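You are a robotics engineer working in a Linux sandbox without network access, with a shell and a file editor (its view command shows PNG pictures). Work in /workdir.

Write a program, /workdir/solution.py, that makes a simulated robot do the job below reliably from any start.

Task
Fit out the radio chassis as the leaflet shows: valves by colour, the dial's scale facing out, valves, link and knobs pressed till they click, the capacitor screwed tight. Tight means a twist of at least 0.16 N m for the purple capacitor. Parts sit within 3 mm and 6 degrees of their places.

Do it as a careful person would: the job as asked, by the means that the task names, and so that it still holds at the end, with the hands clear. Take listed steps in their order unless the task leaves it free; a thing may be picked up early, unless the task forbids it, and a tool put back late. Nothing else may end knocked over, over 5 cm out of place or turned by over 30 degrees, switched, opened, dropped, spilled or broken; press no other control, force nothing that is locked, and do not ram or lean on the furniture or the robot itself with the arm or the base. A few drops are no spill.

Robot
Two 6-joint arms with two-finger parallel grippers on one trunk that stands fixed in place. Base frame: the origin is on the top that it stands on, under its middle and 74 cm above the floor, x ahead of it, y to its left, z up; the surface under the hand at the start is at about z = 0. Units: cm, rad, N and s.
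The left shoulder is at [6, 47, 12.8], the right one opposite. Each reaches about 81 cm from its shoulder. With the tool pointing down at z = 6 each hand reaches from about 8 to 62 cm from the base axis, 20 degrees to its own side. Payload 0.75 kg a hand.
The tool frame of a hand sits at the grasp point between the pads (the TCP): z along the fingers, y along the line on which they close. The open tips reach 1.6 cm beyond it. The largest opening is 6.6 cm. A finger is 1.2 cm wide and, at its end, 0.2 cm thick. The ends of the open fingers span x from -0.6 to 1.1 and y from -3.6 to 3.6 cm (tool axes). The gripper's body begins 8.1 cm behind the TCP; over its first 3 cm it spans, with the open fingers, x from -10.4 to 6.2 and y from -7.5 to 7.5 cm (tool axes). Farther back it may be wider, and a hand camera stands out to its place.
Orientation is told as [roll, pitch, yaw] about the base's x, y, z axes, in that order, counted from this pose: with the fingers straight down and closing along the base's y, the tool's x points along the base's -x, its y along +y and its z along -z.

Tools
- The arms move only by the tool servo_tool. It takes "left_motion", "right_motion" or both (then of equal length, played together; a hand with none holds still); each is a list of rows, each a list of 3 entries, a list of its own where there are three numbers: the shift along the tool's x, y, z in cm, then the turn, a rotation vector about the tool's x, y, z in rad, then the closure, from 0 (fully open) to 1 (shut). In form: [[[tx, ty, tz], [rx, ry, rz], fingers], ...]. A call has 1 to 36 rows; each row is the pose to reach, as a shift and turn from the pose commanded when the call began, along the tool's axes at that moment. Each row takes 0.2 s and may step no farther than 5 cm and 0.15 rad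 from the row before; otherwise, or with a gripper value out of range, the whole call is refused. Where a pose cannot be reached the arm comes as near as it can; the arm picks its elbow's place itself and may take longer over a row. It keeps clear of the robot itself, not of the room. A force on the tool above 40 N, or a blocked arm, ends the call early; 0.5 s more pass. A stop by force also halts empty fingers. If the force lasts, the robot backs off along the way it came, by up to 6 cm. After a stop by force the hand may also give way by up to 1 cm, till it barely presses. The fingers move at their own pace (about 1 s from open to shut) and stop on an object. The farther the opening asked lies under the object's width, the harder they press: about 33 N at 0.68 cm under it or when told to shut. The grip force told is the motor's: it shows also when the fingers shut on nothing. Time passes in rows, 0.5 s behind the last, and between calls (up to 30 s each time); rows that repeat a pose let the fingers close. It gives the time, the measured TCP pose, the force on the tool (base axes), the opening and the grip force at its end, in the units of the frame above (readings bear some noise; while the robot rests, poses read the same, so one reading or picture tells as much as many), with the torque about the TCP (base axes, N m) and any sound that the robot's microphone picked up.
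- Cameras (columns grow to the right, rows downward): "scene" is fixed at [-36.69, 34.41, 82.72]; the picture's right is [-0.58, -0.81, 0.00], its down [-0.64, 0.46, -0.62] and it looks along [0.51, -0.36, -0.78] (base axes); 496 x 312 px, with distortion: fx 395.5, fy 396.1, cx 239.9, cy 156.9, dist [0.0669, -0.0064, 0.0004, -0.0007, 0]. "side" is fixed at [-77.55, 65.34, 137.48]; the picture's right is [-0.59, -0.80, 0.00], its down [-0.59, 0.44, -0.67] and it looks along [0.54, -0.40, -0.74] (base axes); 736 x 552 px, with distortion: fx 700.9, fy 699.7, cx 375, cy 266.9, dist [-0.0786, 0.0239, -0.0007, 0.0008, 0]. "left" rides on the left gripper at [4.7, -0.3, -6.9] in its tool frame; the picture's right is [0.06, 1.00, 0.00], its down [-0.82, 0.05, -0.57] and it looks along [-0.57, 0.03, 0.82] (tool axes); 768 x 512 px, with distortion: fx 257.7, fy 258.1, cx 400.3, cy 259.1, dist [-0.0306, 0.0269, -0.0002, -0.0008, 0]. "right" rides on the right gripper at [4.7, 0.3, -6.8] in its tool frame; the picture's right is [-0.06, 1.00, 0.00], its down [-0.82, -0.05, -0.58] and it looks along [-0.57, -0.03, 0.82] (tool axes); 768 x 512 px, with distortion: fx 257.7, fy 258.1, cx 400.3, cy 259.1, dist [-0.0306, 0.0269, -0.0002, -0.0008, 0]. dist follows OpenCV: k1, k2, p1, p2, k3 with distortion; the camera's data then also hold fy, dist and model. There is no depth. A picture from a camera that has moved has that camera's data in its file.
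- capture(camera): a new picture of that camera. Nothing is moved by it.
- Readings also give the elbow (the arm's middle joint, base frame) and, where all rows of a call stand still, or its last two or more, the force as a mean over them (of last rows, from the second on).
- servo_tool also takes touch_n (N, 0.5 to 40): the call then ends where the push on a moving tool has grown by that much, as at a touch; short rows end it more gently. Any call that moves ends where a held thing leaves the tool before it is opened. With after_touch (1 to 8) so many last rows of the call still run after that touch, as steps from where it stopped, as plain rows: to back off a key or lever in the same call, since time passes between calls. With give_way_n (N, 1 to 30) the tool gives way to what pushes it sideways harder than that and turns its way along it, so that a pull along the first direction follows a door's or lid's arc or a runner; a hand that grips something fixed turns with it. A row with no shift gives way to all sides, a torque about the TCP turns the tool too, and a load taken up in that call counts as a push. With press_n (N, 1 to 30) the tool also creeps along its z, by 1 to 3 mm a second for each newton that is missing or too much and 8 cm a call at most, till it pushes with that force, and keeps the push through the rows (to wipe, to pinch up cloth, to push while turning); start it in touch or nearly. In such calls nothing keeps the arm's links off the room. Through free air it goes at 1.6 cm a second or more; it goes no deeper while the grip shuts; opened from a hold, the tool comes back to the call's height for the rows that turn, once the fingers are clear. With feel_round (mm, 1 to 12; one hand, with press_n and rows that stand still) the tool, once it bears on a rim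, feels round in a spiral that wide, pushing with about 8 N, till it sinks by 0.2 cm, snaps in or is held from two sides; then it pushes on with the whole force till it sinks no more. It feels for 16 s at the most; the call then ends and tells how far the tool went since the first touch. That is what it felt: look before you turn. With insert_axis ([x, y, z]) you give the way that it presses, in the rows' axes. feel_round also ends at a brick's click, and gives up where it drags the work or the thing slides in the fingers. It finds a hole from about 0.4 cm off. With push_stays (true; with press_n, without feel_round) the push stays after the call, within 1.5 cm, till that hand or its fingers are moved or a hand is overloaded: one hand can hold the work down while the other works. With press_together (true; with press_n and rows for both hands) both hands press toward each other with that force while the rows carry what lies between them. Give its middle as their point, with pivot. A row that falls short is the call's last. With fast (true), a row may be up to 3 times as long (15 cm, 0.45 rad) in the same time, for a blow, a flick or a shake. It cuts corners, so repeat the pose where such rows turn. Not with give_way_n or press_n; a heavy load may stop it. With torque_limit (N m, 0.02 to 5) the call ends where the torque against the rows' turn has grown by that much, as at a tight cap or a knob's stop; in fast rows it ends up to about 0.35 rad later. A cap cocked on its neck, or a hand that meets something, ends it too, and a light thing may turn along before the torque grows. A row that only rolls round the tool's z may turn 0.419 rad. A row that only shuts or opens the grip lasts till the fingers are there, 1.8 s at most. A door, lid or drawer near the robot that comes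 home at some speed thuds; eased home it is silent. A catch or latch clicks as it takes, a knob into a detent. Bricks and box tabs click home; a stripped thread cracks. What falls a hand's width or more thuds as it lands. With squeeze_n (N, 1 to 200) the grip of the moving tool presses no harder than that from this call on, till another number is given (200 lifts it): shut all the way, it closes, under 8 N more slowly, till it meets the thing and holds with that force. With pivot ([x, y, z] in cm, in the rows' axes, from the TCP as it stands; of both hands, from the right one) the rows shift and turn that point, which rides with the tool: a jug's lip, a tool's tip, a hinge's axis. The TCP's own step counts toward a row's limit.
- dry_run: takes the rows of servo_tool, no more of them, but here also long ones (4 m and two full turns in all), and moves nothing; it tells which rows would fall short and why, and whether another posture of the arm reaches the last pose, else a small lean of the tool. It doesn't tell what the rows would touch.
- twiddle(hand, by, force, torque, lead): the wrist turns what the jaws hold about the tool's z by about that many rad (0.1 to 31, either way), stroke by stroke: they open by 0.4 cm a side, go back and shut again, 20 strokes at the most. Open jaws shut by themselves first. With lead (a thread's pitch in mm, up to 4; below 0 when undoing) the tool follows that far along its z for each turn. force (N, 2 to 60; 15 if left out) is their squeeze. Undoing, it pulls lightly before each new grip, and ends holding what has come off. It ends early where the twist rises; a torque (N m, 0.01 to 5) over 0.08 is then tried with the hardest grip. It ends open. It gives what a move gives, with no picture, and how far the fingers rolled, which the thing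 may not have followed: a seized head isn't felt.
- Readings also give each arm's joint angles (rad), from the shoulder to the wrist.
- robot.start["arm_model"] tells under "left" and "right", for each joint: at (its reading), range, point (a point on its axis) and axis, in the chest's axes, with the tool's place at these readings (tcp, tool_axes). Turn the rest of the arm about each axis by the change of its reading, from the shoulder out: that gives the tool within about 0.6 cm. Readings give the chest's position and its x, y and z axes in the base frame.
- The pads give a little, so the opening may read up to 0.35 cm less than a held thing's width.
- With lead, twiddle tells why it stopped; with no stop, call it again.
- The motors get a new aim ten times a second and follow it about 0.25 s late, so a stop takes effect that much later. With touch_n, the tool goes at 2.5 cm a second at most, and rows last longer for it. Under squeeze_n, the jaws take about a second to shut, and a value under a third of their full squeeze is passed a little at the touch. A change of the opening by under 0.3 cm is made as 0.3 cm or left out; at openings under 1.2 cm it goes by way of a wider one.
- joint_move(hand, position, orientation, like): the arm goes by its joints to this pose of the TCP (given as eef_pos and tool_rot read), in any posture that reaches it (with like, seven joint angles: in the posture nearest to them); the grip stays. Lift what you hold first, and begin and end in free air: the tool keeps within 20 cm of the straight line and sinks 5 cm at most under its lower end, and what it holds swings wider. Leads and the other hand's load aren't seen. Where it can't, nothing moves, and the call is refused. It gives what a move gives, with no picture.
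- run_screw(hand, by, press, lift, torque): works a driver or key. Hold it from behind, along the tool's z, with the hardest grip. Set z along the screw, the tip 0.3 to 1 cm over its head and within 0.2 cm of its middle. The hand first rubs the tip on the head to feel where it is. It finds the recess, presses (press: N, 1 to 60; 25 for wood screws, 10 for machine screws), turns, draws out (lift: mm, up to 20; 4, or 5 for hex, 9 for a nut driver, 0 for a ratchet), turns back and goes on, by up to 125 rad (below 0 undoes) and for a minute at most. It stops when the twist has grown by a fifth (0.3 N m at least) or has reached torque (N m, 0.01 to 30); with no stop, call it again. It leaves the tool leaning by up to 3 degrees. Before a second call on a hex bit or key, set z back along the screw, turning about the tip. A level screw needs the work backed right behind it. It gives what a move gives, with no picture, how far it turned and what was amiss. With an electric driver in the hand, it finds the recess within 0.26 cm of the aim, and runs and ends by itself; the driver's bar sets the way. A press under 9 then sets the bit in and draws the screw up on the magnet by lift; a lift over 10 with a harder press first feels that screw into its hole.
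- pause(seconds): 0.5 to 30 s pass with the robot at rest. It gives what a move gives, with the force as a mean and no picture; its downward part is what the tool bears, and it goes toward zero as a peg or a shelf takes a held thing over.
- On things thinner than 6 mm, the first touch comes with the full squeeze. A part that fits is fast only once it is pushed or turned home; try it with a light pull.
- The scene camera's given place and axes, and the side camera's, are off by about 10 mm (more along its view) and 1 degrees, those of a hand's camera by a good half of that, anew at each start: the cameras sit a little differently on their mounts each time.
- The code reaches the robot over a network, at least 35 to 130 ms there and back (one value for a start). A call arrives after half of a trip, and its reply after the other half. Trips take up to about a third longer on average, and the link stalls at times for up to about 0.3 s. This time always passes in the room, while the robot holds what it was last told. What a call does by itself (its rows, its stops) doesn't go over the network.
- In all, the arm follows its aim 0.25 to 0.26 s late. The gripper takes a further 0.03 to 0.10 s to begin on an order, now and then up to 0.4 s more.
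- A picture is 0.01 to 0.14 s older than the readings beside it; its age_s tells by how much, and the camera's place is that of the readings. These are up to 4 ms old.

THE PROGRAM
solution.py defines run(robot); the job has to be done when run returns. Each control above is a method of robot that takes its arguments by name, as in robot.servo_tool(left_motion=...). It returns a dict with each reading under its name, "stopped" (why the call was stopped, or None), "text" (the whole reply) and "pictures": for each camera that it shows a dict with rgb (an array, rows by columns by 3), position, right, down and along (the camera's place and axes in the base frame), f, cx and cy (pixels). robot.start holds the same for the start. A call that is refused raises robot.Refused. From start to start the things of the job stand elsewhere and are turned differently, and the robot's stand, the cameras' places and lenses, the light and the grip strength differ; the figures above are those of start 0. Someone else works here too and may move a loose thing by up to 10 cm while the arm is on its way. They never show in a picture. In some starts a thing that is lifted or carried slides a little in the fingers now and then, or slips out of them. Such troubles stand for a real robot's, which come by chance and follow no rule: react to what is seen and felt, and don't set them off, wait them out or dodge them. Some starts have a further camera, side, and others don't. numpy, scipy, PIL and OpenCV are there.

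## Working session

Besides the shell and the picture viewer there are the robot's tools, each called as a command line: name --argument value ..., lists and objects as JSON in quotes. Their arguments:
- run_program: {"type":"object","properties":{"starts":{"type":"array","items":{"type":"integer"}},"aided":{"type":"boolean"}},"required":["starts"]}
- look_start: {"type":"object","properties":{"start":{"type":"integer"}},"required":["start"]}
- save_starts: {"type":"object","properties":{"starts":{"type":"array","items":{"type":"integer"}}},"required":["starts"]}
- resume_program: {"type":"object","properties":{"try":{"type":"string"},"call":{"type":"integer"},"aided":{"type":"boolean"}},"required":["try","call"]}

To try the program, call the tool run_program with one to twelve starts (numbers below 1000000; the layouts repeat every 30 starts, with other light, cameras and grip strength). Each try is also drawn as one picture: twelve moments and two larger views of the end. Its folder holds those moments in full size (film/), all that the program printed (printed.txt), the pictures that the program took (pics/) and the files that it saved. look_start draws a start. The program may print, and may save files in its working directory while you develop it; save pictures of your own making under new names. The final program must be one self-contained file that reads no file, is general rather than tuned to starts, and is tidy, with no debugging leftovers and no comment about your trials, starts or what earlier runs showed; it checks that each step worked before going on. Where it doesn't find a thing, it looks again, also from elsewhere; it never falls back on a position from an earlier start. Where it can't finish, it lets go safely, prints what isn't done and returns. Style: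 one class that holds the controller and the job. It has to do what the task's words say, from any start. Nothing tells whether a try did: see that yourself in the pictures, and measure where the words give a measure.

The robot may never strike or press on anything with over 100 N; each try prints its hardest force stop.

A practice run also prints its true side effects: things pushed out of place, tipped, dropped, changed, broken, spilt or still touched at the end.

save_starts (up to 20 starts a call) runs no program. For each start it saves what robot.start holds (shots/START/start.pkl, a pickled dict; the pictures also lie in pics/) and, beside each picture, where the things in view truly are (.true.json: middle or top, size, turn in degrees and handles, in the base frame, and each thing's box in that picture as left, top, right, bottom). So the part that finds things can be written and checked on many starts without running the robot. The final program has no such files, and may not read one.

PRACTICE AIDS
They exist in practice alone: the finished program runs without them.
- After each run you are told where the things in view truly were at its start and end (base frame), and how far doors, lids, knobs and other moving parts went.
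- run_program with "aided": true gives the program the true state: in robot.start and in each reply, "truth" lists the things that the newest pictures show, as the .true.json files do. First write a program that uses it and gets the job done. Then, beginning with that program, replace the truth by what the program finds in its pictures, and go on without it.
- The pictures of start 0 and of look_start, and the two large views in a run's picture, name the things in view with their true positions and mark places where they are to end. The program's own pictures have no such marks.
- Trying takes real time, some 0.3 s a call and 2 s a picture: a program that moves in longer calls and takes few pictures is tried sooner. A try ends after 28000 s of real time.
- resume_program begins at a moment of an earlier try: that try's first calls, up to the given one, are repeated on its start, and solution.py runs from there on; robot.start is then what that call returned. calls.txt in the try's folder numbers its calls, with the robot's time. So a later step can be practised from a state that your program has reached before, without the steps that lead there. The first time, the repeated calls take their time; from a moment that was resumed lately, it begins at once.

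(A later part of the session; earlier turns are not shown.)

```bash
cd /workdir/dev; cat src/4solid.py src/5arm.py src/6plan.py
```

```text
# A block with its foot at pose; its upright edges are rounded by radius, and all edges by bevel.
Solid = namedtuple("Solid", "pose size radius bevel", defaults=(0.0, 0.0))


def block(x, y, size):
    return Solid(upright(x, y, 0), size)


def post(x, y, width, height):
    return Solid(upright(x, y, 0), (width, width, height), width / 2)


def part_solid(name, pose):
    kind = KINDS[name]
    return Solid(pose, (kind.width, kind.length, kind.height), kind.width / 2 * (kind.turns > 4), 1.45 * (name in VALVES))


def chassis_solids():
    return [block(0, 0, (19, 32, DECK + 0.2)), block(6.8, -12, (4.6, 6.4, 9.2)), post(*STUD, 1.2, 5.8),
            *(post(*place, 3.2, 5.65) for place in SOCKETS.values()), *(post(*place, 2.4, 9.0) for place in COILS),
            *(post(*place, 1.2, 6.35) for place in SPINDLES),
            *(block(SLOT[0], SLOT[1] + end, (1.3, 1.4, 7.0)) for end in (-5.9, 5.9))]


def distances(points, solids):
    """For each set of points (sets, points, 3), its least distance to each solid; negative inside."""
    least = np.full((len(points), len(solids)), 9.0)
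    low, high = points.min(1), points.max(1)
    for k, (pose, size, radius, bevel) in enumerate(solids):
        middle, half = apply(pose, size[2] / 2 * UP), np.array(size) / 2
        span = abs(pose[:3, :3]) @ half + 2.5
        near = ((low < middle + span) & (high > middle - span)).all(1)
        out = abs((points[near] - middle) @ pose[:3, :3]) - half + (radius, radius, bevel)
        plan = np.hypot(*np.maximum(out[..., :2], 0).T).T + np.minimum(out[..., :2].max(-1), 0) - radius + bevel
        gaps = np.hypot(np.maximum(plan, 0), np.maximum(out[..., 2], 0)) + np.minimum(np.maximum(plan, out[..., 2]), 0)
        least[near, k] = gaps.min(1) - bevel
    return least


def hand_points(gap):
    """Points on the gripper's surface, in the tool's axes."""
    points = []
    for back, side in itertools.product((0, 0.7, 1.5, 2.4, 3.4, 4.5, 5.7, 7, 8.3), (1, -1)):
        outer = gap / 2 + min(0.25 + 0.42 * back, 2.8)
        across = np.linspace(-0.2 - 0.36 * back, 0.95 + 0.22 * back, 3)
        points += [(x, side * y, 1.6 - back) for x in across for y in (outer, gap / 2)]
    around = np.arange(8) * np.pi / 4
    return np.vstack([points, grid((-2.4, 0, 2.4), np.linspace(-7.5, 7.5, 9), (-8.1,)),
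                      grid(np.linspace(-10.4, -4, 4), (-2.5, 0, 2.5), (-8.1,)), grid((-10.4,), (-2.5, 2.5), (-11,)),
                      *(grid((x,), (-2.1, 0, 2.1), (z,)) for x, z in ((4.7, -6.9), (6.4, -5.7), (7.7, -7.6))),
                      *(np.c_[4.5 * np.cos(around), 4.5 * np.sin(around), np.full(8, z)] for z in (-13, -18, -23))])


def part_points(name):
    """Points on a part's surface, in its own axes."""
    kind = KINDS[name]
    if kind.turns > 4:
        plan = circle((0, 0, 0), kind.width / 2, 8)[:, :3]
    else:
        plan = grid((-kind.width / 2, kind.width / 2), np.linspace(-0.5, 0.5, 2 + int(kind.length / 1.6)) * kind.length, [0])
    return np.vstack([plan + share * kind.height * UP for share in (0, 0.5, 1)])


def attitude(pose, shoulder):
    """A tool pose as its place, its fingers' tilt, and its yaw from the line that leads out from the shoulder."""
    tilt = np.cross(-UP, pose[:3, 2]) / np.sinc(np.arccos(np.clip(-pose[2, 2], -1, 1)) / np.pi)
    ahead, out = (spin(-tilt) @ pose[:3, :3] @ DOWN)[:, 0], pose[:3, 3] - shoulder
    return np.r_[pose[:3, 3], tilt[:2], np.angle(complex(*ahead[:2]) / complex(*out[:2]))]


def from_attitude(values, shoulder):
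    yaw = values[5] + np.arctan2(values[1] - shoulder[1], values[0] - shoulder[0])
    return frame(values[:3], spin((*values[3:5], 0)) @ spin((0, 0, yaw)) @ DOWN)


class RadioFitter:
    def __init__(self, robot):
        self.robot = robot
        self.state = robot.start
        self.base = frame((-20, 0, 0))      # the robot's base; set when the chassis is found
        self.arms = {hand: self.new_arm(hand) for hand in ("right", "left")}
        self.parts = []                     # each with name, pose and fitted
        self.fixtures = []                  # solids that were found by looking
        self.clicked = False

    # ---- the arms' model

    def new_arm(self, hand):
        start = self.robot.start
        model, chest = start["arm_model"][hand], np.array(start["chest position"])
        axes = np.array(model["axis"])[JOINTS]
        left, _, right = np.linalg.svd(np.array(model["tool_axes"]).T)
        arm = SimpleNamespace(hand=hand, side=1 if hand == "left" else -1, at=np.array(model["at"])[JOINTS],
                              axes=axes / np.linalg.norm(axes, axis=1, keepdims=True),
                              points=np.array(model["point"])[JOINTS] + chest,
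                              limits=np.array(model["range"])[JOINTS],
                              tcp=frame(np.array(model["tcp"]) + chest, left @ right),
                              errors=np.zeros(12), camera_shift=np.zeros(6), sightings=[],
                              local=np.eye(4), lead=np.zeros(6), closure=0.0, parked=False, part=None, held=None)
        arm.mount = inverse(self.read_pose(arm)) @ develop(start["pictures"][hand]).told
        return arm

    def read_pose(self, arm):
        axes = Rotation.from_euler("xyz", self.state[arm.hand + "_tool_rot"]).as_matrix() @ DOWN
        return frame(self.state[arm.hand + "_eef_pos"], axes)

    def joints(self, arm):
        """Joint angles that give the pose as read, which is told more finely than they are."""
        return self.solve(arm, self.read_pose(arm), np.array(self.state[arm.hand + "_joint angles"])[JOINTS])

    def forward(self, arm, angles):
        """The tool's pose in the base frame, its Jacobian, and the joints' places."""
        pose, axes, points = np.eye(4), [], []
        for axis, point, angle in zip(arm.axes, arm.points, angles - arm.at):
            axes.append(pose[:3, :3] @ axis)
            points.append(apply(pose, point))
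            turn = spin(axis * angle)
            pose = pose @ frame(point - turn @ point, turn)
        pose, axes, points = pose @ arm.tcp, np.array(axes), np.array(points)
        return pose, np.r_[np.cross(axes, pose[:3, 3] - points).T, axes.T], points

    def solve(self, arm, goal, angles):
        """Joint angles for a pose in the base frame, or None."""
        for _ in range(25):
            pose, jacobian, _ = self.forward(arm, angles)
            miss = np.r_[goal[:3, 3] - pose[:3, 3], cv2.Rodrigues(goal[:3, :3] @ pose[:3, :3].T)[0].ravel()]
            change = np.linalg.lstsq(jacobian, miss, rcond=1e-5)[0]
            angles = angles + change / max(1, abs(change).max() / 0.5)
            if abs(change).max() < 2e-4:
                return angles
        return None

    def bend(self, arm, angles, errors):
        """How far the true joints lie from their readings: a fixed offset and a sag under gravity."""
        _, jacobian, points = self.forward(arm, angles)
        lever = np.cross(points[5] - points, -UP) * jacobian[3:].T / 30
        return errors[:6] + lever.sum(1) * np.array([0, errors[6], errors[7], 0, errors[8], 0])

    def true_pose(self, arm, angles, errors=None):
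        errors = arm.errors if errors is None else errors
        bent = self.forward(arm, angles + self.bend(arm, angles, errors))[0]
        return arm.local @ shifted(self.base @ bent, errors[9:])

    def where(self, arm):
        return self.true_pose(arm, self.joints(arm))

    def shoulder(self, arm):
        return apply(self.base, arm.points[1]) + arm.errors[9:]

    def angles_for(self, arm, goal, near=None):
        """The joint readings at which the tool truly is at goal, or None if it is out of reach."""
        goal = inverse(self.base) @ shifted(inverse(arm.local) @ goal, -arm.errors[9:])
        if near is None:
            out = goal[:2, 3] - arm.points[0][:2]
            swing = np.arctan2(out[1], out[0]) * arm.axes[0][2]
            roll = swing - np.arctan2(-goal[0, 1], goal[1, 1]) * arm.axes[0][2]
            near = np.array([swing, 0.2, 1.4, 0, 1.5, (roll + np.pi) % (2 * np.pi) - np.pi])
        angles = self.solve(arm, goal, near)
        if angles is None:
            return None
        angles = angles - self.bend(arm, angles, arm.errors)
        return angles if ((angles > arm.limits[:, 0] + 0.03) & (angles < arm.limits[:, 1] - 0.03)).all() else None

    # ---- moving

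    def call(self, name, **arguments):
        reply = getattr(self.robot, name)(**arguments)
        if "left_eef_pos" in reply:
            self.state = reply
        for sound in re.findall("snap|pop", str(reply.get("heard"))):
            self.clicked = sound == "snap"
        return reply

    def gap(self, arm):
        return self.state[arm.hand + "_finger_gap"]

    def slack(self, arm, angles):
        """How far a joint's command must lead it to overcome friction, and to bear the arm's weight."""
        points = self.forward(arm, angles)[2]
        out = np.linalg.norm((points[5] - points[1])[:2]) - 30
        return (np.array([2.5, 9.3 + 0.28 * out, 8.7, 3.5, 3.5, 3.0]) * 1e-3,
                np.array([0, -9 - 0.55 * out, -7, 0, -1.5, 0]) * 1e-3)

    def command(self, arm, aims, **options):
        """Sends the joints' aims, row by row, as poses of the tool."""
        before = self.joints(arm)
        origin = previous = self.forward(arm, before + arm.lead + self.slack(arm, before)[1])[0]
        rows = []
        for aim in aims:
            pose = self.forward(arm, aim + self.slack(arm, aim)[1])[0]
            way = six(inverse(previous) @ pose)
            parts = int(max(np.linalg.norm(way[:3]) / 4.3, np.linalg.norm(way[3:]) / 0.145)) + 1
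            rows += [previous @ step(way * (k + 1) / parts) for k in range(parts)]
            previous = pose
        while rows:
            count = next((k for k, pose in enumerate(rows[:36])
                          if np.linalg.norm(six(inverse(origin) @ pose)[3:]) > 2.8), 36)
            batch, rows = rows[:count], rows[count:]
            motion = [[way[:3].tolist(), way[3:].tolist(), arm.closure]
                      for way in (six(inverse(origin) @ pose) for pose in batch)]
            reply = self.call("servo_tool", **{arm.hand + "_motion": motion}, **options)
            origin = batch[-1]
            if reply["stopped"]:
                arm.lead = -self.slack(arm, self.joints(arm))[1]
                return reply
        arm.lead = aims[-1] - self.joints(arm)
        return reply

    def play(self, arm, path, free=True, **options):
        """Follows joint angles, leading each joint that has to move by its friction."""
        last = self.joints(arm)
        sense, aims = np.clip(arm.lead / self.slack(arm, last)[0], -1, 1), []
        for angles in path:
            moving = abs(angles - last) > 8e-4
            sense, last = np.where(moving, np.sign(angles - last), sense), np.where(moving, angles, last)
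            band = self.slack(arm, last)[0]
            aims.append(last + sense * band)
        reply = self.command(arm, aims, **options)
        if free:
            arm.lead = np.clip(arm.lead, -band, band)
        return reply

    def push(self, arm, pose, force, at):
        """Presses down on a point with the tool at pose, by winding up the soft joints."""
        angles = self.angles_for(arm, pose, self.joints(arm))
        load = self.load(arm, angles, -force * UP, at)
        aim = angles + load + np.clip(load / 0.003, -1, 1) * self.slack(arm, angles)[0]
        return self.command(arm, [(self.joints(arm) + arm.lead + aim) / 2, aim])

    def rest(self, arm):
        """Takes the load off the joints without moving the tool."""
        angles = self.joints(arm)
        return self.command(arm, [angles + arm.lead / 2, angles + 0.4 * np.clip(arm.lead, -0.01, 0.01)])

    def load(self, arm, angles, force, at):
        """How far the joints must be led for the tool to exert a force at a point."""
        pose, jacobian, _ = self.forward(arm, angles)
        lever = at - self.true_pose(arm, angles)[:3, 3]
        return np.r_[force, np.cross(lever, force)] @ jacobian / STIFFNESS

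    def straight(self, arm, start, goal, angles, stride):
        way = np.r_[goal[:3, 3] - start[:3, 3], six(goal @ inverse(start))[3:]]
        count = int(max(np.linalg.norm(way[:3]) / stride, np.linalg.norm(way[3:]) / 0.1)) + 1
        path = []
        for share in np.arange(1, count + 1) / count:
            pose = frame(start[:3, 3] + share * way[:3], spin(share * way[3:]) @ start[:3, :3])
            angles = self.angles_for(arm, pose, angles)
            if angles is None:
                raise Trouble("the way is out of reach")
            path.append(angles)
        return path

    def move(self, arm, *goals, stride=1.5, **options):
        """Goes through the goals on straight lines."""
        start, path = self.where(arm), [self.joints(arm)]
        for goal in goals:
            path += self.straight(arm, start, goal, path[-1], stride)
            start = goal
        return self.play(arm, path[1:], **options)

    def settle(self, arm, goal, within=0.07, tries=4):
        for _ in range(tries):
            miss = six(inverse(goal) @ self.where(arm))
            if np.linalg.norm(miss[:2]) < within and abs(miss[2]) < 2 * within and abs(miss[3:]).max() < within / 6:
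                return
            self.move(arm, goal)

    def grip(self, arm, gap, **options):
        arm.closure = float(np.clip(1 - gap / OPEN, 0, 1))
        aim = self.joints(arm) + arm.lead
        stopped = self.call("servo_tool", **{arm.hand + "_motion": [[[0, 0, 0], [0, 0, 0], arm.closure]] * 2},
                            **options)["stopped"]
        arm.lead = -self.slack(arm, aim)[1] if stopped else aim - self.joints(arm)

    # ---- planning

    def solids(self, without=None):
        """All that a hand must keep clear of."""
        x, y = self.base[:2, 3]
        own = [post(x, y, 10.6, 6.5), post(x, y, 7.6, 13), Solid(frame((x, y, 10), spin((0, -0.35, 0))), (5, 5, 50), 2.5)]
        for arm in self.arms.values():
            own += [post(*self.shoulder(arm)[:2], 20, 2), post(*self.shoulder(arm)[:2], 13, 16)]
        return [Solid(upright(0, 0, -9), (300, 300, 9)), *chassis_solids(), *own, *self.fixtures,
                *(part_solid(part.name, part.pose) for part in self.parts if part is not without)]

    def headroom(self, arm, pose):
        """How far the tool can rise before the arm is stretched out; negative if it is out of reach."""
        out = apply(pose, WRIST) - self.shoulder(arm)
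        return np.sqrt(max(REACH ** 2 - out[0] ** 2 - out[1] ** 2, 0)) - out[2]

    def route(self, arm, start, goal, angles, body, solids):
        """Joint angles for a way up, across and down that is as low as the things around allow, or None."""
        shoulder = self.shoulder(arm)
        first, last = attitude(start, shoulder), attitude(goal, shoulder)
        count = int(max(np.linalg.norm((last - first)[:3]) / 2.5, abs(last - first)[3:].max() / 0.11)) + 2
        stages = np.linspace(first, last, count)
        out = stages[:, :2] - shoulder[:2]
        radius = np.linalg.norm(out, axis=1, keepdims=True)
        stages[:, :2] = shoulder[:2] + out * np.maximum(1, min(radius[0], radius[-1]) / radius)
        level = [from_attitude(stage, shoulder) for stage in stages]
        room = np.array([self.headroom(arm, pose) for pose in level])
        points, best = np.array([apply(pose, body) for pose in level]), (0.4, None)
        for height in np.arange(stages[:, 2].min(), 32, 1.5):
            rises = np.maximum(np.minimum(height - stages[:, 2], room), 0)
            clear = distances(points + rises[:, None, None] * UP, solids).min()
            if clear > best[0] + 0.05:
                best = (clear, rises)
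            if clear > 1.6:
                break
        if best[1] is None:
            return None
        poses = [shifted(pose, rise * UP) for pose, rise in zip(level, best[1])]
        poses, path = [start, poses[0], *poses, poses[-1], goal], [angles]
        try:
            for here, there in zip(poses, poses[1:]):
                path += self.straight(arm, here, there, path[-1], 3)
        except Trouble:
            return None
        return path[1:]

    def passes(self, arm, path):
        """Asks the robot whether it can follow a path without meeting itself."""
        origin = inverse(self.read_pose(arm))
        ways = [six(origin @ self.forward(arm, angles)[0]) for angles in path[::-1][::len(path) // 30 + 1][::-1]]
        motion = [[way[:3].tolist(), way[3:].tolist(), arm.closure] for way in ways]
        return "every row is in reach" in self.call("dry_run", **{arm.hand + "_motion": motion})

    def body(self, arm):
        points = hand_points(self.gap(arm))
        return points if arm.part is None else np.vstack([points, apply(arm.held, part_points(arm.part.name))])

    def travel(self, arm, goal):
        """Takes the hand, with what it holds, over everything to goal."""
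        arm.local, arm.parked = np.eye(4), False
        path = self.route(arm, self.where(arm), goal, self.joints(arm), self.body(arm), self.solids(arm.part))
        if path is None:
            raise Trouble("there is no free way")
        stopped = self.play(arm, path)["stopped"]
        if stopped or np.linalg.norm((self.where(arm) - goal)[:3, 3]) > 1.5:
            raise Trouble(stopped or "the arm did not get there")

    def park(self, arm):
        if not arm.parked:
            self.travel(arm, self.base @ tool((24, arm.side * 44, 24)))
            arm.parked = True

    def make_room(self, arm):
        self.park(self.arms["left" if arm.hand == "right" else "right"])

    def grasps(self, name):
        """The tool's poses in a part's axes at which it can be held, each with its cost."""
        kind = KINDS[name]
        pad = frame((0 if name == "capacitor" else -0.35, 0, -0.8))
        for lean, yaw in itertools.product(kind.leans, (np.pi / 2, -np.pi / 2) if name == "dial" else (0,)):
            yield abs(lean) * (6 if lean < 0 and name != "knob" else 1.5) + 4 * lean ** 2, tool(kind.hold * UP, yaw, lean) @ pad

    def stations(self, arm, name, pose, grasp, rise, solids, seated):
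        """The ways round in which a hand can come down on a part at pose, each with its cost."""
        kind, found = KINDS[name], []
        turned = [pose @ upright(0, 0, 0, 2 * np.pi * k / kind.turns) for k in range(kind.turns)]
        turned = [each for each in turned if self.headroom(arm, each @ grasp) > rise]
        if not turned:
            return []
        body = hand_points(kind.width + PLAY)
        swept = np.vstack([apply(grasp, body) + lift * UP for lift in np.arange(0, rise, 2.5)])
        for each, clear in zip(turned, distances(np.array([apply(each, swept) for each in turned]), solids)):
            angles = self.angles_for(arm, each @ grasp) if clear.min() > 0.25 else None
            if angles is not None and abs(angles[5]) < 2.85:
                stretch = np.linalg.norm(apply(each @ grasp, WRIST) + rise * UP - self.shoulder(arm))
                cost = (3 * np.maximum(1.5 - clear[1:], 0) ** 2).sum() + (max(stretch - 53, 0) / 4) ** 2
                cost += 0.5 * abs(angles[3]) + 0.1 * abs(angles[5])
                if seated:
                    cost += 2 * max(1 - self.marks_in_view(arm, shifted(each @ grasp, (kind.hover - kind.seat) * UP), kind.gap) / 90, 0)
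                found.append(SimpleNamespace(cost=cost, pose=each, angles=angles, failures=0))
        return found

    def plans(self, part, seat, hover):
        """The ways for one hand to bring a part to a seat, cheapest first."""
        kind, others, plans = KINDS[part.name], self.solids(part), []
        lift = max(kind.height - kind.hold + 3, 5)
        for arm, (cost, grasp) in itertools.product(self.arms.values(), self.grasps(part.name)):
            if plans and cost > min(plan.cost for plan in plans) + 3:
                continue
            picks = self.stations(arm, part.name, part.pose, grasp, lift, others, False)
            places = picks and self.stations(arm, part.name, seat, grasp, max(hover - seat[2, 3], lift), others, True)
            plans += [SimpleNamespace(cost=cost + pick.cost + place.cost, arm=arm, part=part, grasp=grasp, lift=lift,
                                      pick=pick, place=place, hover=hover, final=True)
                      for pick, place in itertools.product(picks, places)]
        return sorted(plans, key=lambda plan: plan.cost)

    def feasible(self, plan):
        """Tries a plan's whole way in thought, and marks the end of it that fails."""
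        arm, part, grasp, seat = plan.arm, plan.part, plan.grasp, plan.place.pose
        if plan.pick.failures > 2 or plan.place.failures > 2:
            return False
        self.make_room(arm)
        above = shifted(plan.pick.pose @ grasp, plan.lift * UP)
        hand = hand_points(KINDS[part.name].width + PLAY)
        there = self.route(arm, self.where(arm), above, self.joints(arm), hand, self.solids())
        if there is None or not self.passes(arm, there + [plan.pick.angles]):
            plan.pick.failures += 3
            return False
        laden = np.vstack([hand, apply(inverse(grasp), part_points(part.name))])
        over = shifted(seat @ grasp, (plan.hover - seat[2, 3]) * UP)
        back = self.route(arm, above, over, there[-1], laden, self.solids(part))
        plan.pick.failures += 1
        plan.place.failures += 1
        return back is not None and self.passes(arm, there + back + [plan.place.angles])

    def choose(self, name, seat):
        """The best plan for a loose part of a kind: straight to the seat, or to the deck for the other hand."""
        kind = KINDS[name]
        parts = [part for part in self.parts if part.name == name and not part.fitted]
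        if not parts:
            raise Lost(f"no {name} is in sight")
        plans = [plan for part in parts for plan in self.plans(part, seat, kind.hover)]
        if name in ("can", "capacitor") and all(plan.cost > 3 for plan in plans):
            for part, place in itertools.product(parts, FREE_SPOTS):
                spot = upright(*place, DECK)
                if all(np.linalg.norm((other.pose - spot)[:2, 3]) > 5 for other in self.parts):
                    onward = self.plans(SimpleNamespace(name=name, pose=spot), seat, kind.hover)
                    for plan in onward and self.plans(part, spot, DECK + 2.8):
                        plan.cost, plan.final = plan.cost + onward[0].cost + 1.5, False
                        plans.append(plan)
        for plan in sorted(plans, key=lambda plan: plan.cost):
            if self.feasible(plan):
                plan.pick, plan.seat = plan.pick.pose, plan.place.pose
                return plan
        raise Trouble(f"no hand can bring the {name} to its place")
```

```bash
cd /workdir/dev; cat src/7see.py src/8find.py src/9job.py
```

```text
    # ---- seeing

    def snap(self, arm):
        """A picture from the hand's camera, with that camera's pose as the arm's model gives it."""
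        picture = develop(self.call("capture", camera=arm.hand)["pictures"][arm.hand])
        near = self.joints(arm)
        picture.angles = self.solve(arm, picture.told @ inverse(arm.mount), near)
        picture.arm, picture.gap = arm, self.gap(arm)
        picture.whole = picture.clear
        self.aim(picture)
        arm.picture = picture
        return picture

    def camera(self, arm):
        return arm.mount @ step(arm.camera_shift)

    def finger_mask(self, picture, gap):
        """Which pixels of a hand's picture the fingers leave free."""
        free = picture.whole.copy()
        for side in (1, -1):
            corners = np.vstack([FINGER, [[-3.5, 12, -7.5], [2.6, 12, -5.5]]]) + (0, gap / 2, 0)
            outline = pixels(picture, apply(inverse(self.camera(picture.arm)), corners * (1, side, 1))).astype(np.int32)
            cv2.fillPoly(free, [outline], 0)
            cv2.polylines(free, [outline], True, 0, 5)
        return free

    def aim(self, picture):
        picture.pose = self.true_pose(picture.arm, picture.angles) @ self.camera(picture.arm)
        picture.clear = self.finger_mask(picture, picture.gap)

    def marks_in_view(self, arm, pose, gap):
        """How many points of the chassis's outline the camera would see with the tool at pose."""
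        camera = pose @ self.camera(arm)
        at = pixels(arm.picture, apply(inverse(camera), chassis_outline(camera[:3, 3])[:, :3]))
        return int(sample(self.finger_mask(arm.picture, gap), at).sum())

    def sight_chassis(self, picture, slack=1.0):
        """Corrects the picture's pose by the chassis's rings, and keeps it for the arm's calibration."""
        guess = picture.pose
        pivot = picture.pose @ inverse(self.camera(picture.arm))
        fit = fit_outline(picture, chassis_outline, lambda v: inverse(pivot @ step(v) @ inverse(pivot) @ guess),
                          slack * np.array([0.15, 0.15, 0.15, 0.006, 0.006, 0.006]),
                          (6, 4, 3, 2, 2) if slack < 2 else (14, 10, 6, 4, 3, 2, 2))
        if fit.hits < 25 or fit.share < 0.2:
            return False
        picture.pose = pivot @ step(fit.values) @ inverse(pivot) @ guess
        wobble = np.diag(np.array([0.05, 0.05, 0.05, 0.002, 0.002, 0.002]) ** 2)
        doubt = np.linalg.inv(fit.information + np.diag([1, 1, 1, 400, 400, 400]) * 0.1) + wobble
        picture.arm.sightings.append((picture.angles, picture.pose, np.linalg.cholesky(np.linalg.inv(doubt)).T))
        picture.fit = fit
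        return True

    def calibrate(self, arm, rounds=3):
        """Fits the arm's errors to all its sightings of the chassis."""
        back = inverse(self.camera(arm))
        spread = np.array([0.02, 0.012, 0.012, 0.04, 0.03, 0.07, 0.004, 0.004, 0.004, 0.6, 0.6, 0.15])

        def misses(errors):
            return np.array([weight @ six(inverse(pose @ back) @ self.true_pose(arm, angles, errors))
                             for angles, pose, weight in arm.sightings])

        miss = misses(arm.errors)
        slopes = np.stack([misses(arm.errors + 0.01 * e) - miss for e in np.diag(spread)], -1) * 100
        for _ in range(rounds):
            change = np.zeros(12)
            for _ in range(8):
                trust = (1 + ((miss + slopes @ change) ** 2).sum(1) / 30) ** -0.5
                rows, wanted = (slopes * trust[:, None, None]).reshape(-1, 12), (miss * trust[:, None]).ravel()
                change = -np.linalg.solve(rows.T @ rows + np.eye(12), rows.T @ wanted + arm.errors / spread)
            arm.errors = arm.errors + change * spread
            miss = misses(arm.errors)
        return np.linalg.norm(miss, axis=1)

    def calibrate_camera(self, arm, pictures):
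        """Finds the camera's true place on the hand from the outline of the open fingers."""
        mean = SimpleNamespace(**vars(pictures[0]))
        mean.rgb, mean.clear = np.mean([picture.rgb for picture in pictures], 0), mean.whole
        rows = finger_outline(mean.gap)
        shifts = grid(np.arange(-1.6, 1.7, 0.1), np.arange(-1.6, 1.7, 0.1), np.arange(-2.4, 2.5, 0.15))
        points = apply(inverse(arm.mount), rows[:, :3])
        inward = np.cross(rows[:, 3:6] @ arm.mount[:3, :3], points)
        inward *= 0.1 / np.linalg.norm(inward, axis=1, keepdims=True)
        logs = np.log(mean.rgb @ LUMA + 8).astype(np.float32)
        inside, outside = (sample(logs, pixels(mean, points + k * inward - shifts[:, None])) for k in (1, -1))
        first = np.r_[shifts[np.minimum(outside - inside, 0.8).sum(1).argmax()], 0, 0, 0]
        fit = fit_outline(mean, lambda eye: rows, lambda v: inverse(arm.mount @ step(first + v)),
                          [0.5, 0.5, 0.5, 0.005, 0.005, 0.005])
        if fit.share < 0.5:
            raise Trouble("the fingers are not seen")
        arm.camera_shift = first + fit.values

    def find_chassis(self, picture):
        """Searches the picture for the row of coloured rings; gives how the chassis lies from its guess."""
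        rows = np.vstack([circle((*place, DECK), 2.35, 10, RING_STEPS[name]) for name, place in SOCKETS.items()])
        inward = 0.45 * np.cross(UP, rows[:, 3:6])
        logs, places = np.log(picture.rgb + 8), grid(np.arange(-12, 12, 0.5), np.arange(-18, 18, 0.5), [0])
        best = (0, None)
        for yaw, rise in itertools.product(np.arange(-0.24, 0.25, 0.04), (-1, 0, 1)):
            turned = upright(0, 0, rise, yaw)
            inner, outer = (pixels(picture, apply(inverse(picture.pose), apply(turned, rows[:, :3] + k * inward)
                                                  + places[:, None])) for k in (1, -1))
            miss = np.linalg.norm(sample(logs, inner) - sample(logs, outer) - rows[:, 6:9], axis=2)
            match = np.clip(0.7 - miss / np.linalg.norm(rows[:, 6:9], axis=1), 0, 1) * sample(picture.clear, inner)
            score = np.sqrt(match.reshape(len(places), len(SOCKETS), -1).mean(2)).mean(1)
            if score.max() > best[0]:
                best = (score.max(), shifted(turned, places[score.argmax()]))
        return best[1] if best[0] > 0.3 else None

    def learn_arm(self, arm, first):
        """Looks at the chassis from several sides, to learn where it stands and how the arm errs."""
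        self.make_room(arm)
        side, pictures = arm.side, [develop(self.robot.start["pictures"][arm.hand])]
        pictures[0].whole, pictures[0].gap = pictures[0].clear, self.robot.start[arm.hand + "_finger_gap"]
        for x, y in ((18, 12), (24, 20), (14, 4), (26, 6)):
            self.travel(arm, self.base @ tool((x, side * y, 23), 0, -0.25))
            pictures.append(self.snap(arm))
            found = self.find_chassis(pictures[-1])
            if found is not None:
                break
        else:
            raise Trouble("the chassis is not found")
        if first:
            self.base = inverse(frame(found[:3, 3] * (1, 1, 0))) @ self.base
            found = frame(found[:3, 3] * UP, found[:3, :3])
            self.aim(pictures[-1])
        pictures[-1].pose = inverse(found) @ pictures[-1].pose
        self.sight_chassis(pictures[-1], 10)
        self.calibrate_camera(arm, pictures)
        self.calibrate(arm)
        middle = self.base[1, 3]
        for x, y, z, yaw, lean in ((-3, 16, 17, -0.7, -0.1), (2, 5, 16, 0.6, -0.2), (-2, 3, 14, 0, 0.1),
                                   (3, 12, 22, -1.2, -0.1), (-1, 22, 19, -0.3, -0.35)):
            self.travel(arm, tool((x, side * y + middle * (0.6 if side * middle > 0 else 0), z), side * yaw, lean))
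            pictures.append(self.snap(arm))
            if self.sight_chassis(pictures[-1], 5):
                self.calibrate(arm)
        self.calibrate_camera(arm, pictures)
        if len(arm.sightings) < 3:
            raise Trouble("the chassis is seen too seldom to calibrate the arm")
        self.calibrate(arm)
        return pictures[1:]

    def refer(self, picture):
        """Lets the arm go by the chassis as this picture shows it, until it next travels."""
        guess = picture.pose
        picture.clear = picture.clear.copy()
        for part in self.parts:
            pose = self.where(picture.arm) @ picture.arm.held if part is picture.arm.part else part.pose
            corners = apply(inverse(guess) @ pose, part_points(part.name) * (1.15, 1.15, 1))
            if corners[:, 2].min() > 0.5:
                cv2.fillConvexPoly(picture.clear, cv2.convexHull(pixels(picture, corners).astype(np.int32)), 0)
        seen = self.sight_chassis(picture, 1.9)
        picture.arm.local = picture.pose @ inverse(guess) @ picture.arm.local
        picture.clear = self.finger_mask(picture, picture.gap)
        return seen

    def survey(self, arm, higher=0):
        """Pictures of an arm's side of the table."""
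        self.make_room(arm)
        pictures = []
        for x, y, yaw in ((27, 30, 0), (16, 28, 0), (6, 25, 0)):
            self.travel(arm, self.base @ tool((x, arm.side * y, 22 + higher), yaw, -0.2))
            pictures.append(self.snap(arm))
        return pictures

    def get_ready(self):
        pictures = []
        for hand in ("right", "left"):
            self.learn_arm(self.arms[hand], hand == "right")
            pictures += self.survey(self.arms[hand])
        self.take_stock(pictures)

    # ---- handling parts

    def checked(self, reply):
        if reply["stopped"]:
            raise Trouble(reply["stopped"])

    def take(self, plan):
        """Looks at the part from close by, comes down round it, looks again, grips it and lifts it."""
        arm, part, kind = plan.arm, plan.part, KINDS[plan.part.name]
        self.grip(arm, kind.width + PLAY)
        self.travel(arm, shifted(plan.pick @ plan.grasp, plan.lift * UP))
        part.pose = plan.pick = self.sight_part(arm, part, plan.pick)
        goal = plan.pick @ plan.grasp
        self.checked(self.move(arm, shifted(goal, plan.lift * UP), shifted(goal, 0.2 * UP), stride=1, touch_n=22))
        self.settle(arm, goal, 0.1)
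        part.pose = plan.pick = self.sight_part(arm, part, plan.pick, low=True)
        self.settle(arm, plan.pick @ plan.grasp, 0.1)
        held = inverse(self.where(arm)) @ plan.pick
        self.grip(arm, 0, squeeze_n=200)
        if abs(self.gap(arm) - kind.gap) > (0.2 if part.name == "dial" else 0.5):
            raise Lost(f"the {part.name} is not in the fingers")
        held[1, 3] = 0
        arm.part, arm.held = part, held
        self.checked(self.move(arm, shifted(self.where(arm), 2 * UP), stride=0.5))
        self.checked(self.move(arm, shifted(plan.pick @ plan.grasp, plan.lift * UP)))
        self.sight_held(self.snap(arm))

    def carrying(self, arm, foot, height):
        """The tool's pose that has the held part upright over foot, at a height."""
        return shifted(foot, (height - foot[2, 3]) * UP) @ inverse(arm.held)

    def align(self, arm, foot, height):
        """Brings the held part over foot, going by what the camera shows of the part and the chassis."""
        for _ in range(4):
            picture = self.snap(arm)
            self.refer(picture)
            self.sight_held(picture)
            goal = self.carrying(arm, foot, height)
            miss = np.linalg.norm((self.where(arm) @ arm.held - foot)[:2, 3])
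            self.settle(arm, goal, 0.05)
            if miss < 0.2:
                return

    def foot_height(self, arm):
        return (self.where(arm) @ arm.held)[2, 3]

    def sink(self, arm, foot, height):
        """Lowers the held part in short steps. Tells whether it got down without being caught."""
        start = self.foot_height(arm)
        for level in np.linspace(start, height, int(abs(start - height) / 1.1) + 2)[1:]:
            self.checked(self.move(arm, self.carrying(arm, foot, level), stride=0.3, free=False))
            if self.foot_height(arm) > level + 0.35:
                return False
        return True

    def press(self, arm, foot, force):
        pose = self.carrying(arm, foot, self.foot_height(arm))
        return self.push(arm, pose, force, (pose @ arm.held)[:3, 3])

    def seat(self, arm, foot, spring):
        """Lowers the held part onto foot and presses it home. Tells whether that worked."""
        self.clicked = False
        if not self.sink(arm, foot, spring or foot[2, 3] + 0.2):
            return False
        if spring:
            for force in (8, 13, 17, 21, 25, 29):
                if self.clicked or self.press(arm, foot, force)["stopped"]:
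                    break
        self.press(arm, foot, 4)
        return self.clicked if spring else self.foot_height(arm) < foot[2, 3] + 0.4

    def slot_in(self, arm, foot):
        """Lets the dial's near end into its post first and draws it up to that post's back, then levels it."""
        near = np.sign(self.shoulder(arm)[1] - foot[1, 3])
        loose, snug = (foot @ frame((0, near * shift, 0), spin((-0.1 * near, 0, 0))) for shift in (-0.35, 0.15))
        self.settle(arm, self.carrying(arm, loose, 8.2))
        if not self.sink(arm, loose, 6.6):
            return False
        self.settle(arm, self.carrying(arm, snug, 6.6), 0.1, 2)
        self.checked(self.move(arm, self.carrying(arm, shifted(foot, (0, 0.12 * near, 0)), 5.9), stride=0.2, free=False))
        return self.foot_height(arm) < 6.25

    def roll(self, arm, angles, end, force=0, **options):
        """Turns the wrist alone, with the other joints at angles and pressing down with force."""
        turns = np.linspace(self.joints(arm)[5], end, int(abs(end - self.joints(arm)[5]) / 0.14) + 2)[1:]
        if not force:
            return self.play(arm, [np.r_[angles[:5], turn] for turn in turns])
        load = self.load(arm, angles, -force * UP, np.array([*STUD, DECK]))
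        aim = angles + load + np.clip(load / 0.003, -1, 1) * self.slack(arm, angles)[0]
        return self.command(arm, [np.r_[aim[:5], turn] for turn in turns], **options)

    def screw(self, arm):
        """Runs the capacitor down with a light grip, then tightens it in small steps with the hardest."""
        kind, here = KINDS["capacitor"], self.where(arm)
        angles = self.angles_for(arm, tool((*STUD, here[2, 3]), np.arctan2(-here[0, 1], here[1, 1])), self.joints(arm))
        clockwise = -np.sign(self.forward(arm, angles)[1][5, 5])

        def regrip(turn, squeeze):
            self.rest(arm)
            self.grip(arm, kind.width + PLAY)
            self.roll(arm, angles, turn)
            self.settle(arm, self.true_pose(arm, np.r_[angles[:5], turn]))
            self.grip(arm, 0, squeeze_n=squeeze)
            if abs(self.gap(arm) - kind.gap) > 0.4:
                raise Lost("the capacitor is not in the fingers")

        for _ in range(9):
            if self.roll(arm, angles, 2.8 * clockwise, 4, torque_limit=0.1)["stopped"]:
                regrip(-0.5 * clockwise, 200)
                twists = []
                while len(twists) < 16 and max(twists, default=0) < 0.36:
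                    reply = self.command(arm, [self.joints(arm) + arm.lead + (0, 0, 0, 0, 0, 0.03 * clockwise)])
                    twists.append(reply[arm.hand + "_moment"][2])
                if max(twists) >= 0.36 or np.mean(twists[-4:]) > 0.24:
                    self.rest(arm)
                    return
            regrip(-2.8 * clockwise, 10)
        raise Trouble("the capacitor does not tighten")

    def release(self, arm, foot):
        """Opens the fingers and rises clear of the part, which stays at foot."""
        part, kind = arm.part, KINDS[arm.part.name]
        self.grip(arm, kind.width + PLAY)
        part.pose, arm.part = foot, None
        self.rise(arm, kind.height - kind.hold + 3)

    def rise(self, arm, by):
        here = self.where(arm)
        self.move(arm, shifted(here, min(by, self.headroom(arm, here) + 1) * UP), stride=1)

    def put(self, plan):
        """Brings the held part to its seat, feeling round for the way in if it is caught."""
        arm, part = plan.arm, plan.part
        spring = KINDS[part.name].spring if plan.final else None
        self.travel(arm, self.carrying(arm, plan.seat, plan.hover))
        for shift in [(0, 0), (0, 0), *(0.25 * np.array([np.cos(k), np.sin(k)]) for k in np.arange(0, 12, 2.4))]:
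            foot = shifted(plan.seat, (*shift, 0))
            self.align(arm, foot, plan.hover)
            if (part.name != "dial" or self.slot_in(arm, foot)) and self.seat(arm, foot, spring):
                break
            self.checked(self.move(arm, self.carrying(arm, foot, plan.hover), stride=0.5))
        else:
            raise Trouble(f"the {part.name} does not go in")
        rest = plan.seat
        if part.name == "capacitor" and plan.final:
            self.screw(arm)
            rest = shifted(rest, -0.4 * UP)
        self.release(arm, rest)
        part.fitted = plan.final and self.is_home(arm, part) and (self.clicked or not spring)

    def let_go(self, plan):
        """Frees a hand after trouble: what it still holds is set down where it came from."""
        arm = plan.arm
        if arm.part is not None and self.gap(arm) > 0.6 * KINDS[arm.part.name].gap and arm.closure == 1:
            self.travel(arm, self.carrying(arm, plan.pick, plan.pick[2, 3] + plan.lift))
            self.sink(arm, plan.pick, plan.pick[2, 3])
            self.release(arm, plan.pick)
        else:
            arm.part = None
            self.grip(arm, KINDS[plan.part.name].width + PLAY)
            self.rise(arm, 5)

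    # ---- the job

    def fit(self, name, place):
        """Puts a part of a kind into its place, trying again after trouble."""
        troubles = []
        while len(troubles) < 6:
            plan = None
            try:
                plan = self.choose(name, upright(*place, KINDS[name].seat))
                self.take(plan)
                self.put(plan)
                if plan.part.fitted:
                    return
                if plan.final:
                    raise Trouble(f"the {name} is not home")
            except Trouble as trouble:
                troubles.append(trouble)
                if plan is not None:
                    self.let_go(plan)
                self.look_around(name, plan, len(troubles))
        raise troubles[-1]

    def work(self):
        steps = [*(("can", place) for place in COILS), ("capacitor", STUD),
                 *((name, SOCKETS[name]) for name in ("link", *VALVES)), ("shield", SOCKETS["green"]),
                 ("dial", SLOT), *(("knob", place) for place in SPINDLES)]
        try:
            self.get_ready()
            while steps:
                self.fit(*steps[0])
                del steps[0]
        except (Trouble, self.robot.Refused) as trouble:
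            print(f"Stopped: {trouble}. Not fitted: {', '.join(name for name, _ in steps)}.")
        else:
            print("The chassis is fitted out.")
        for arm in self.arms.values():
            with contextlib.suppress(Trouble, self.robot.Refused):
                self.park(arm)


def run(robot):
    RadioFitter(robot).work()
```

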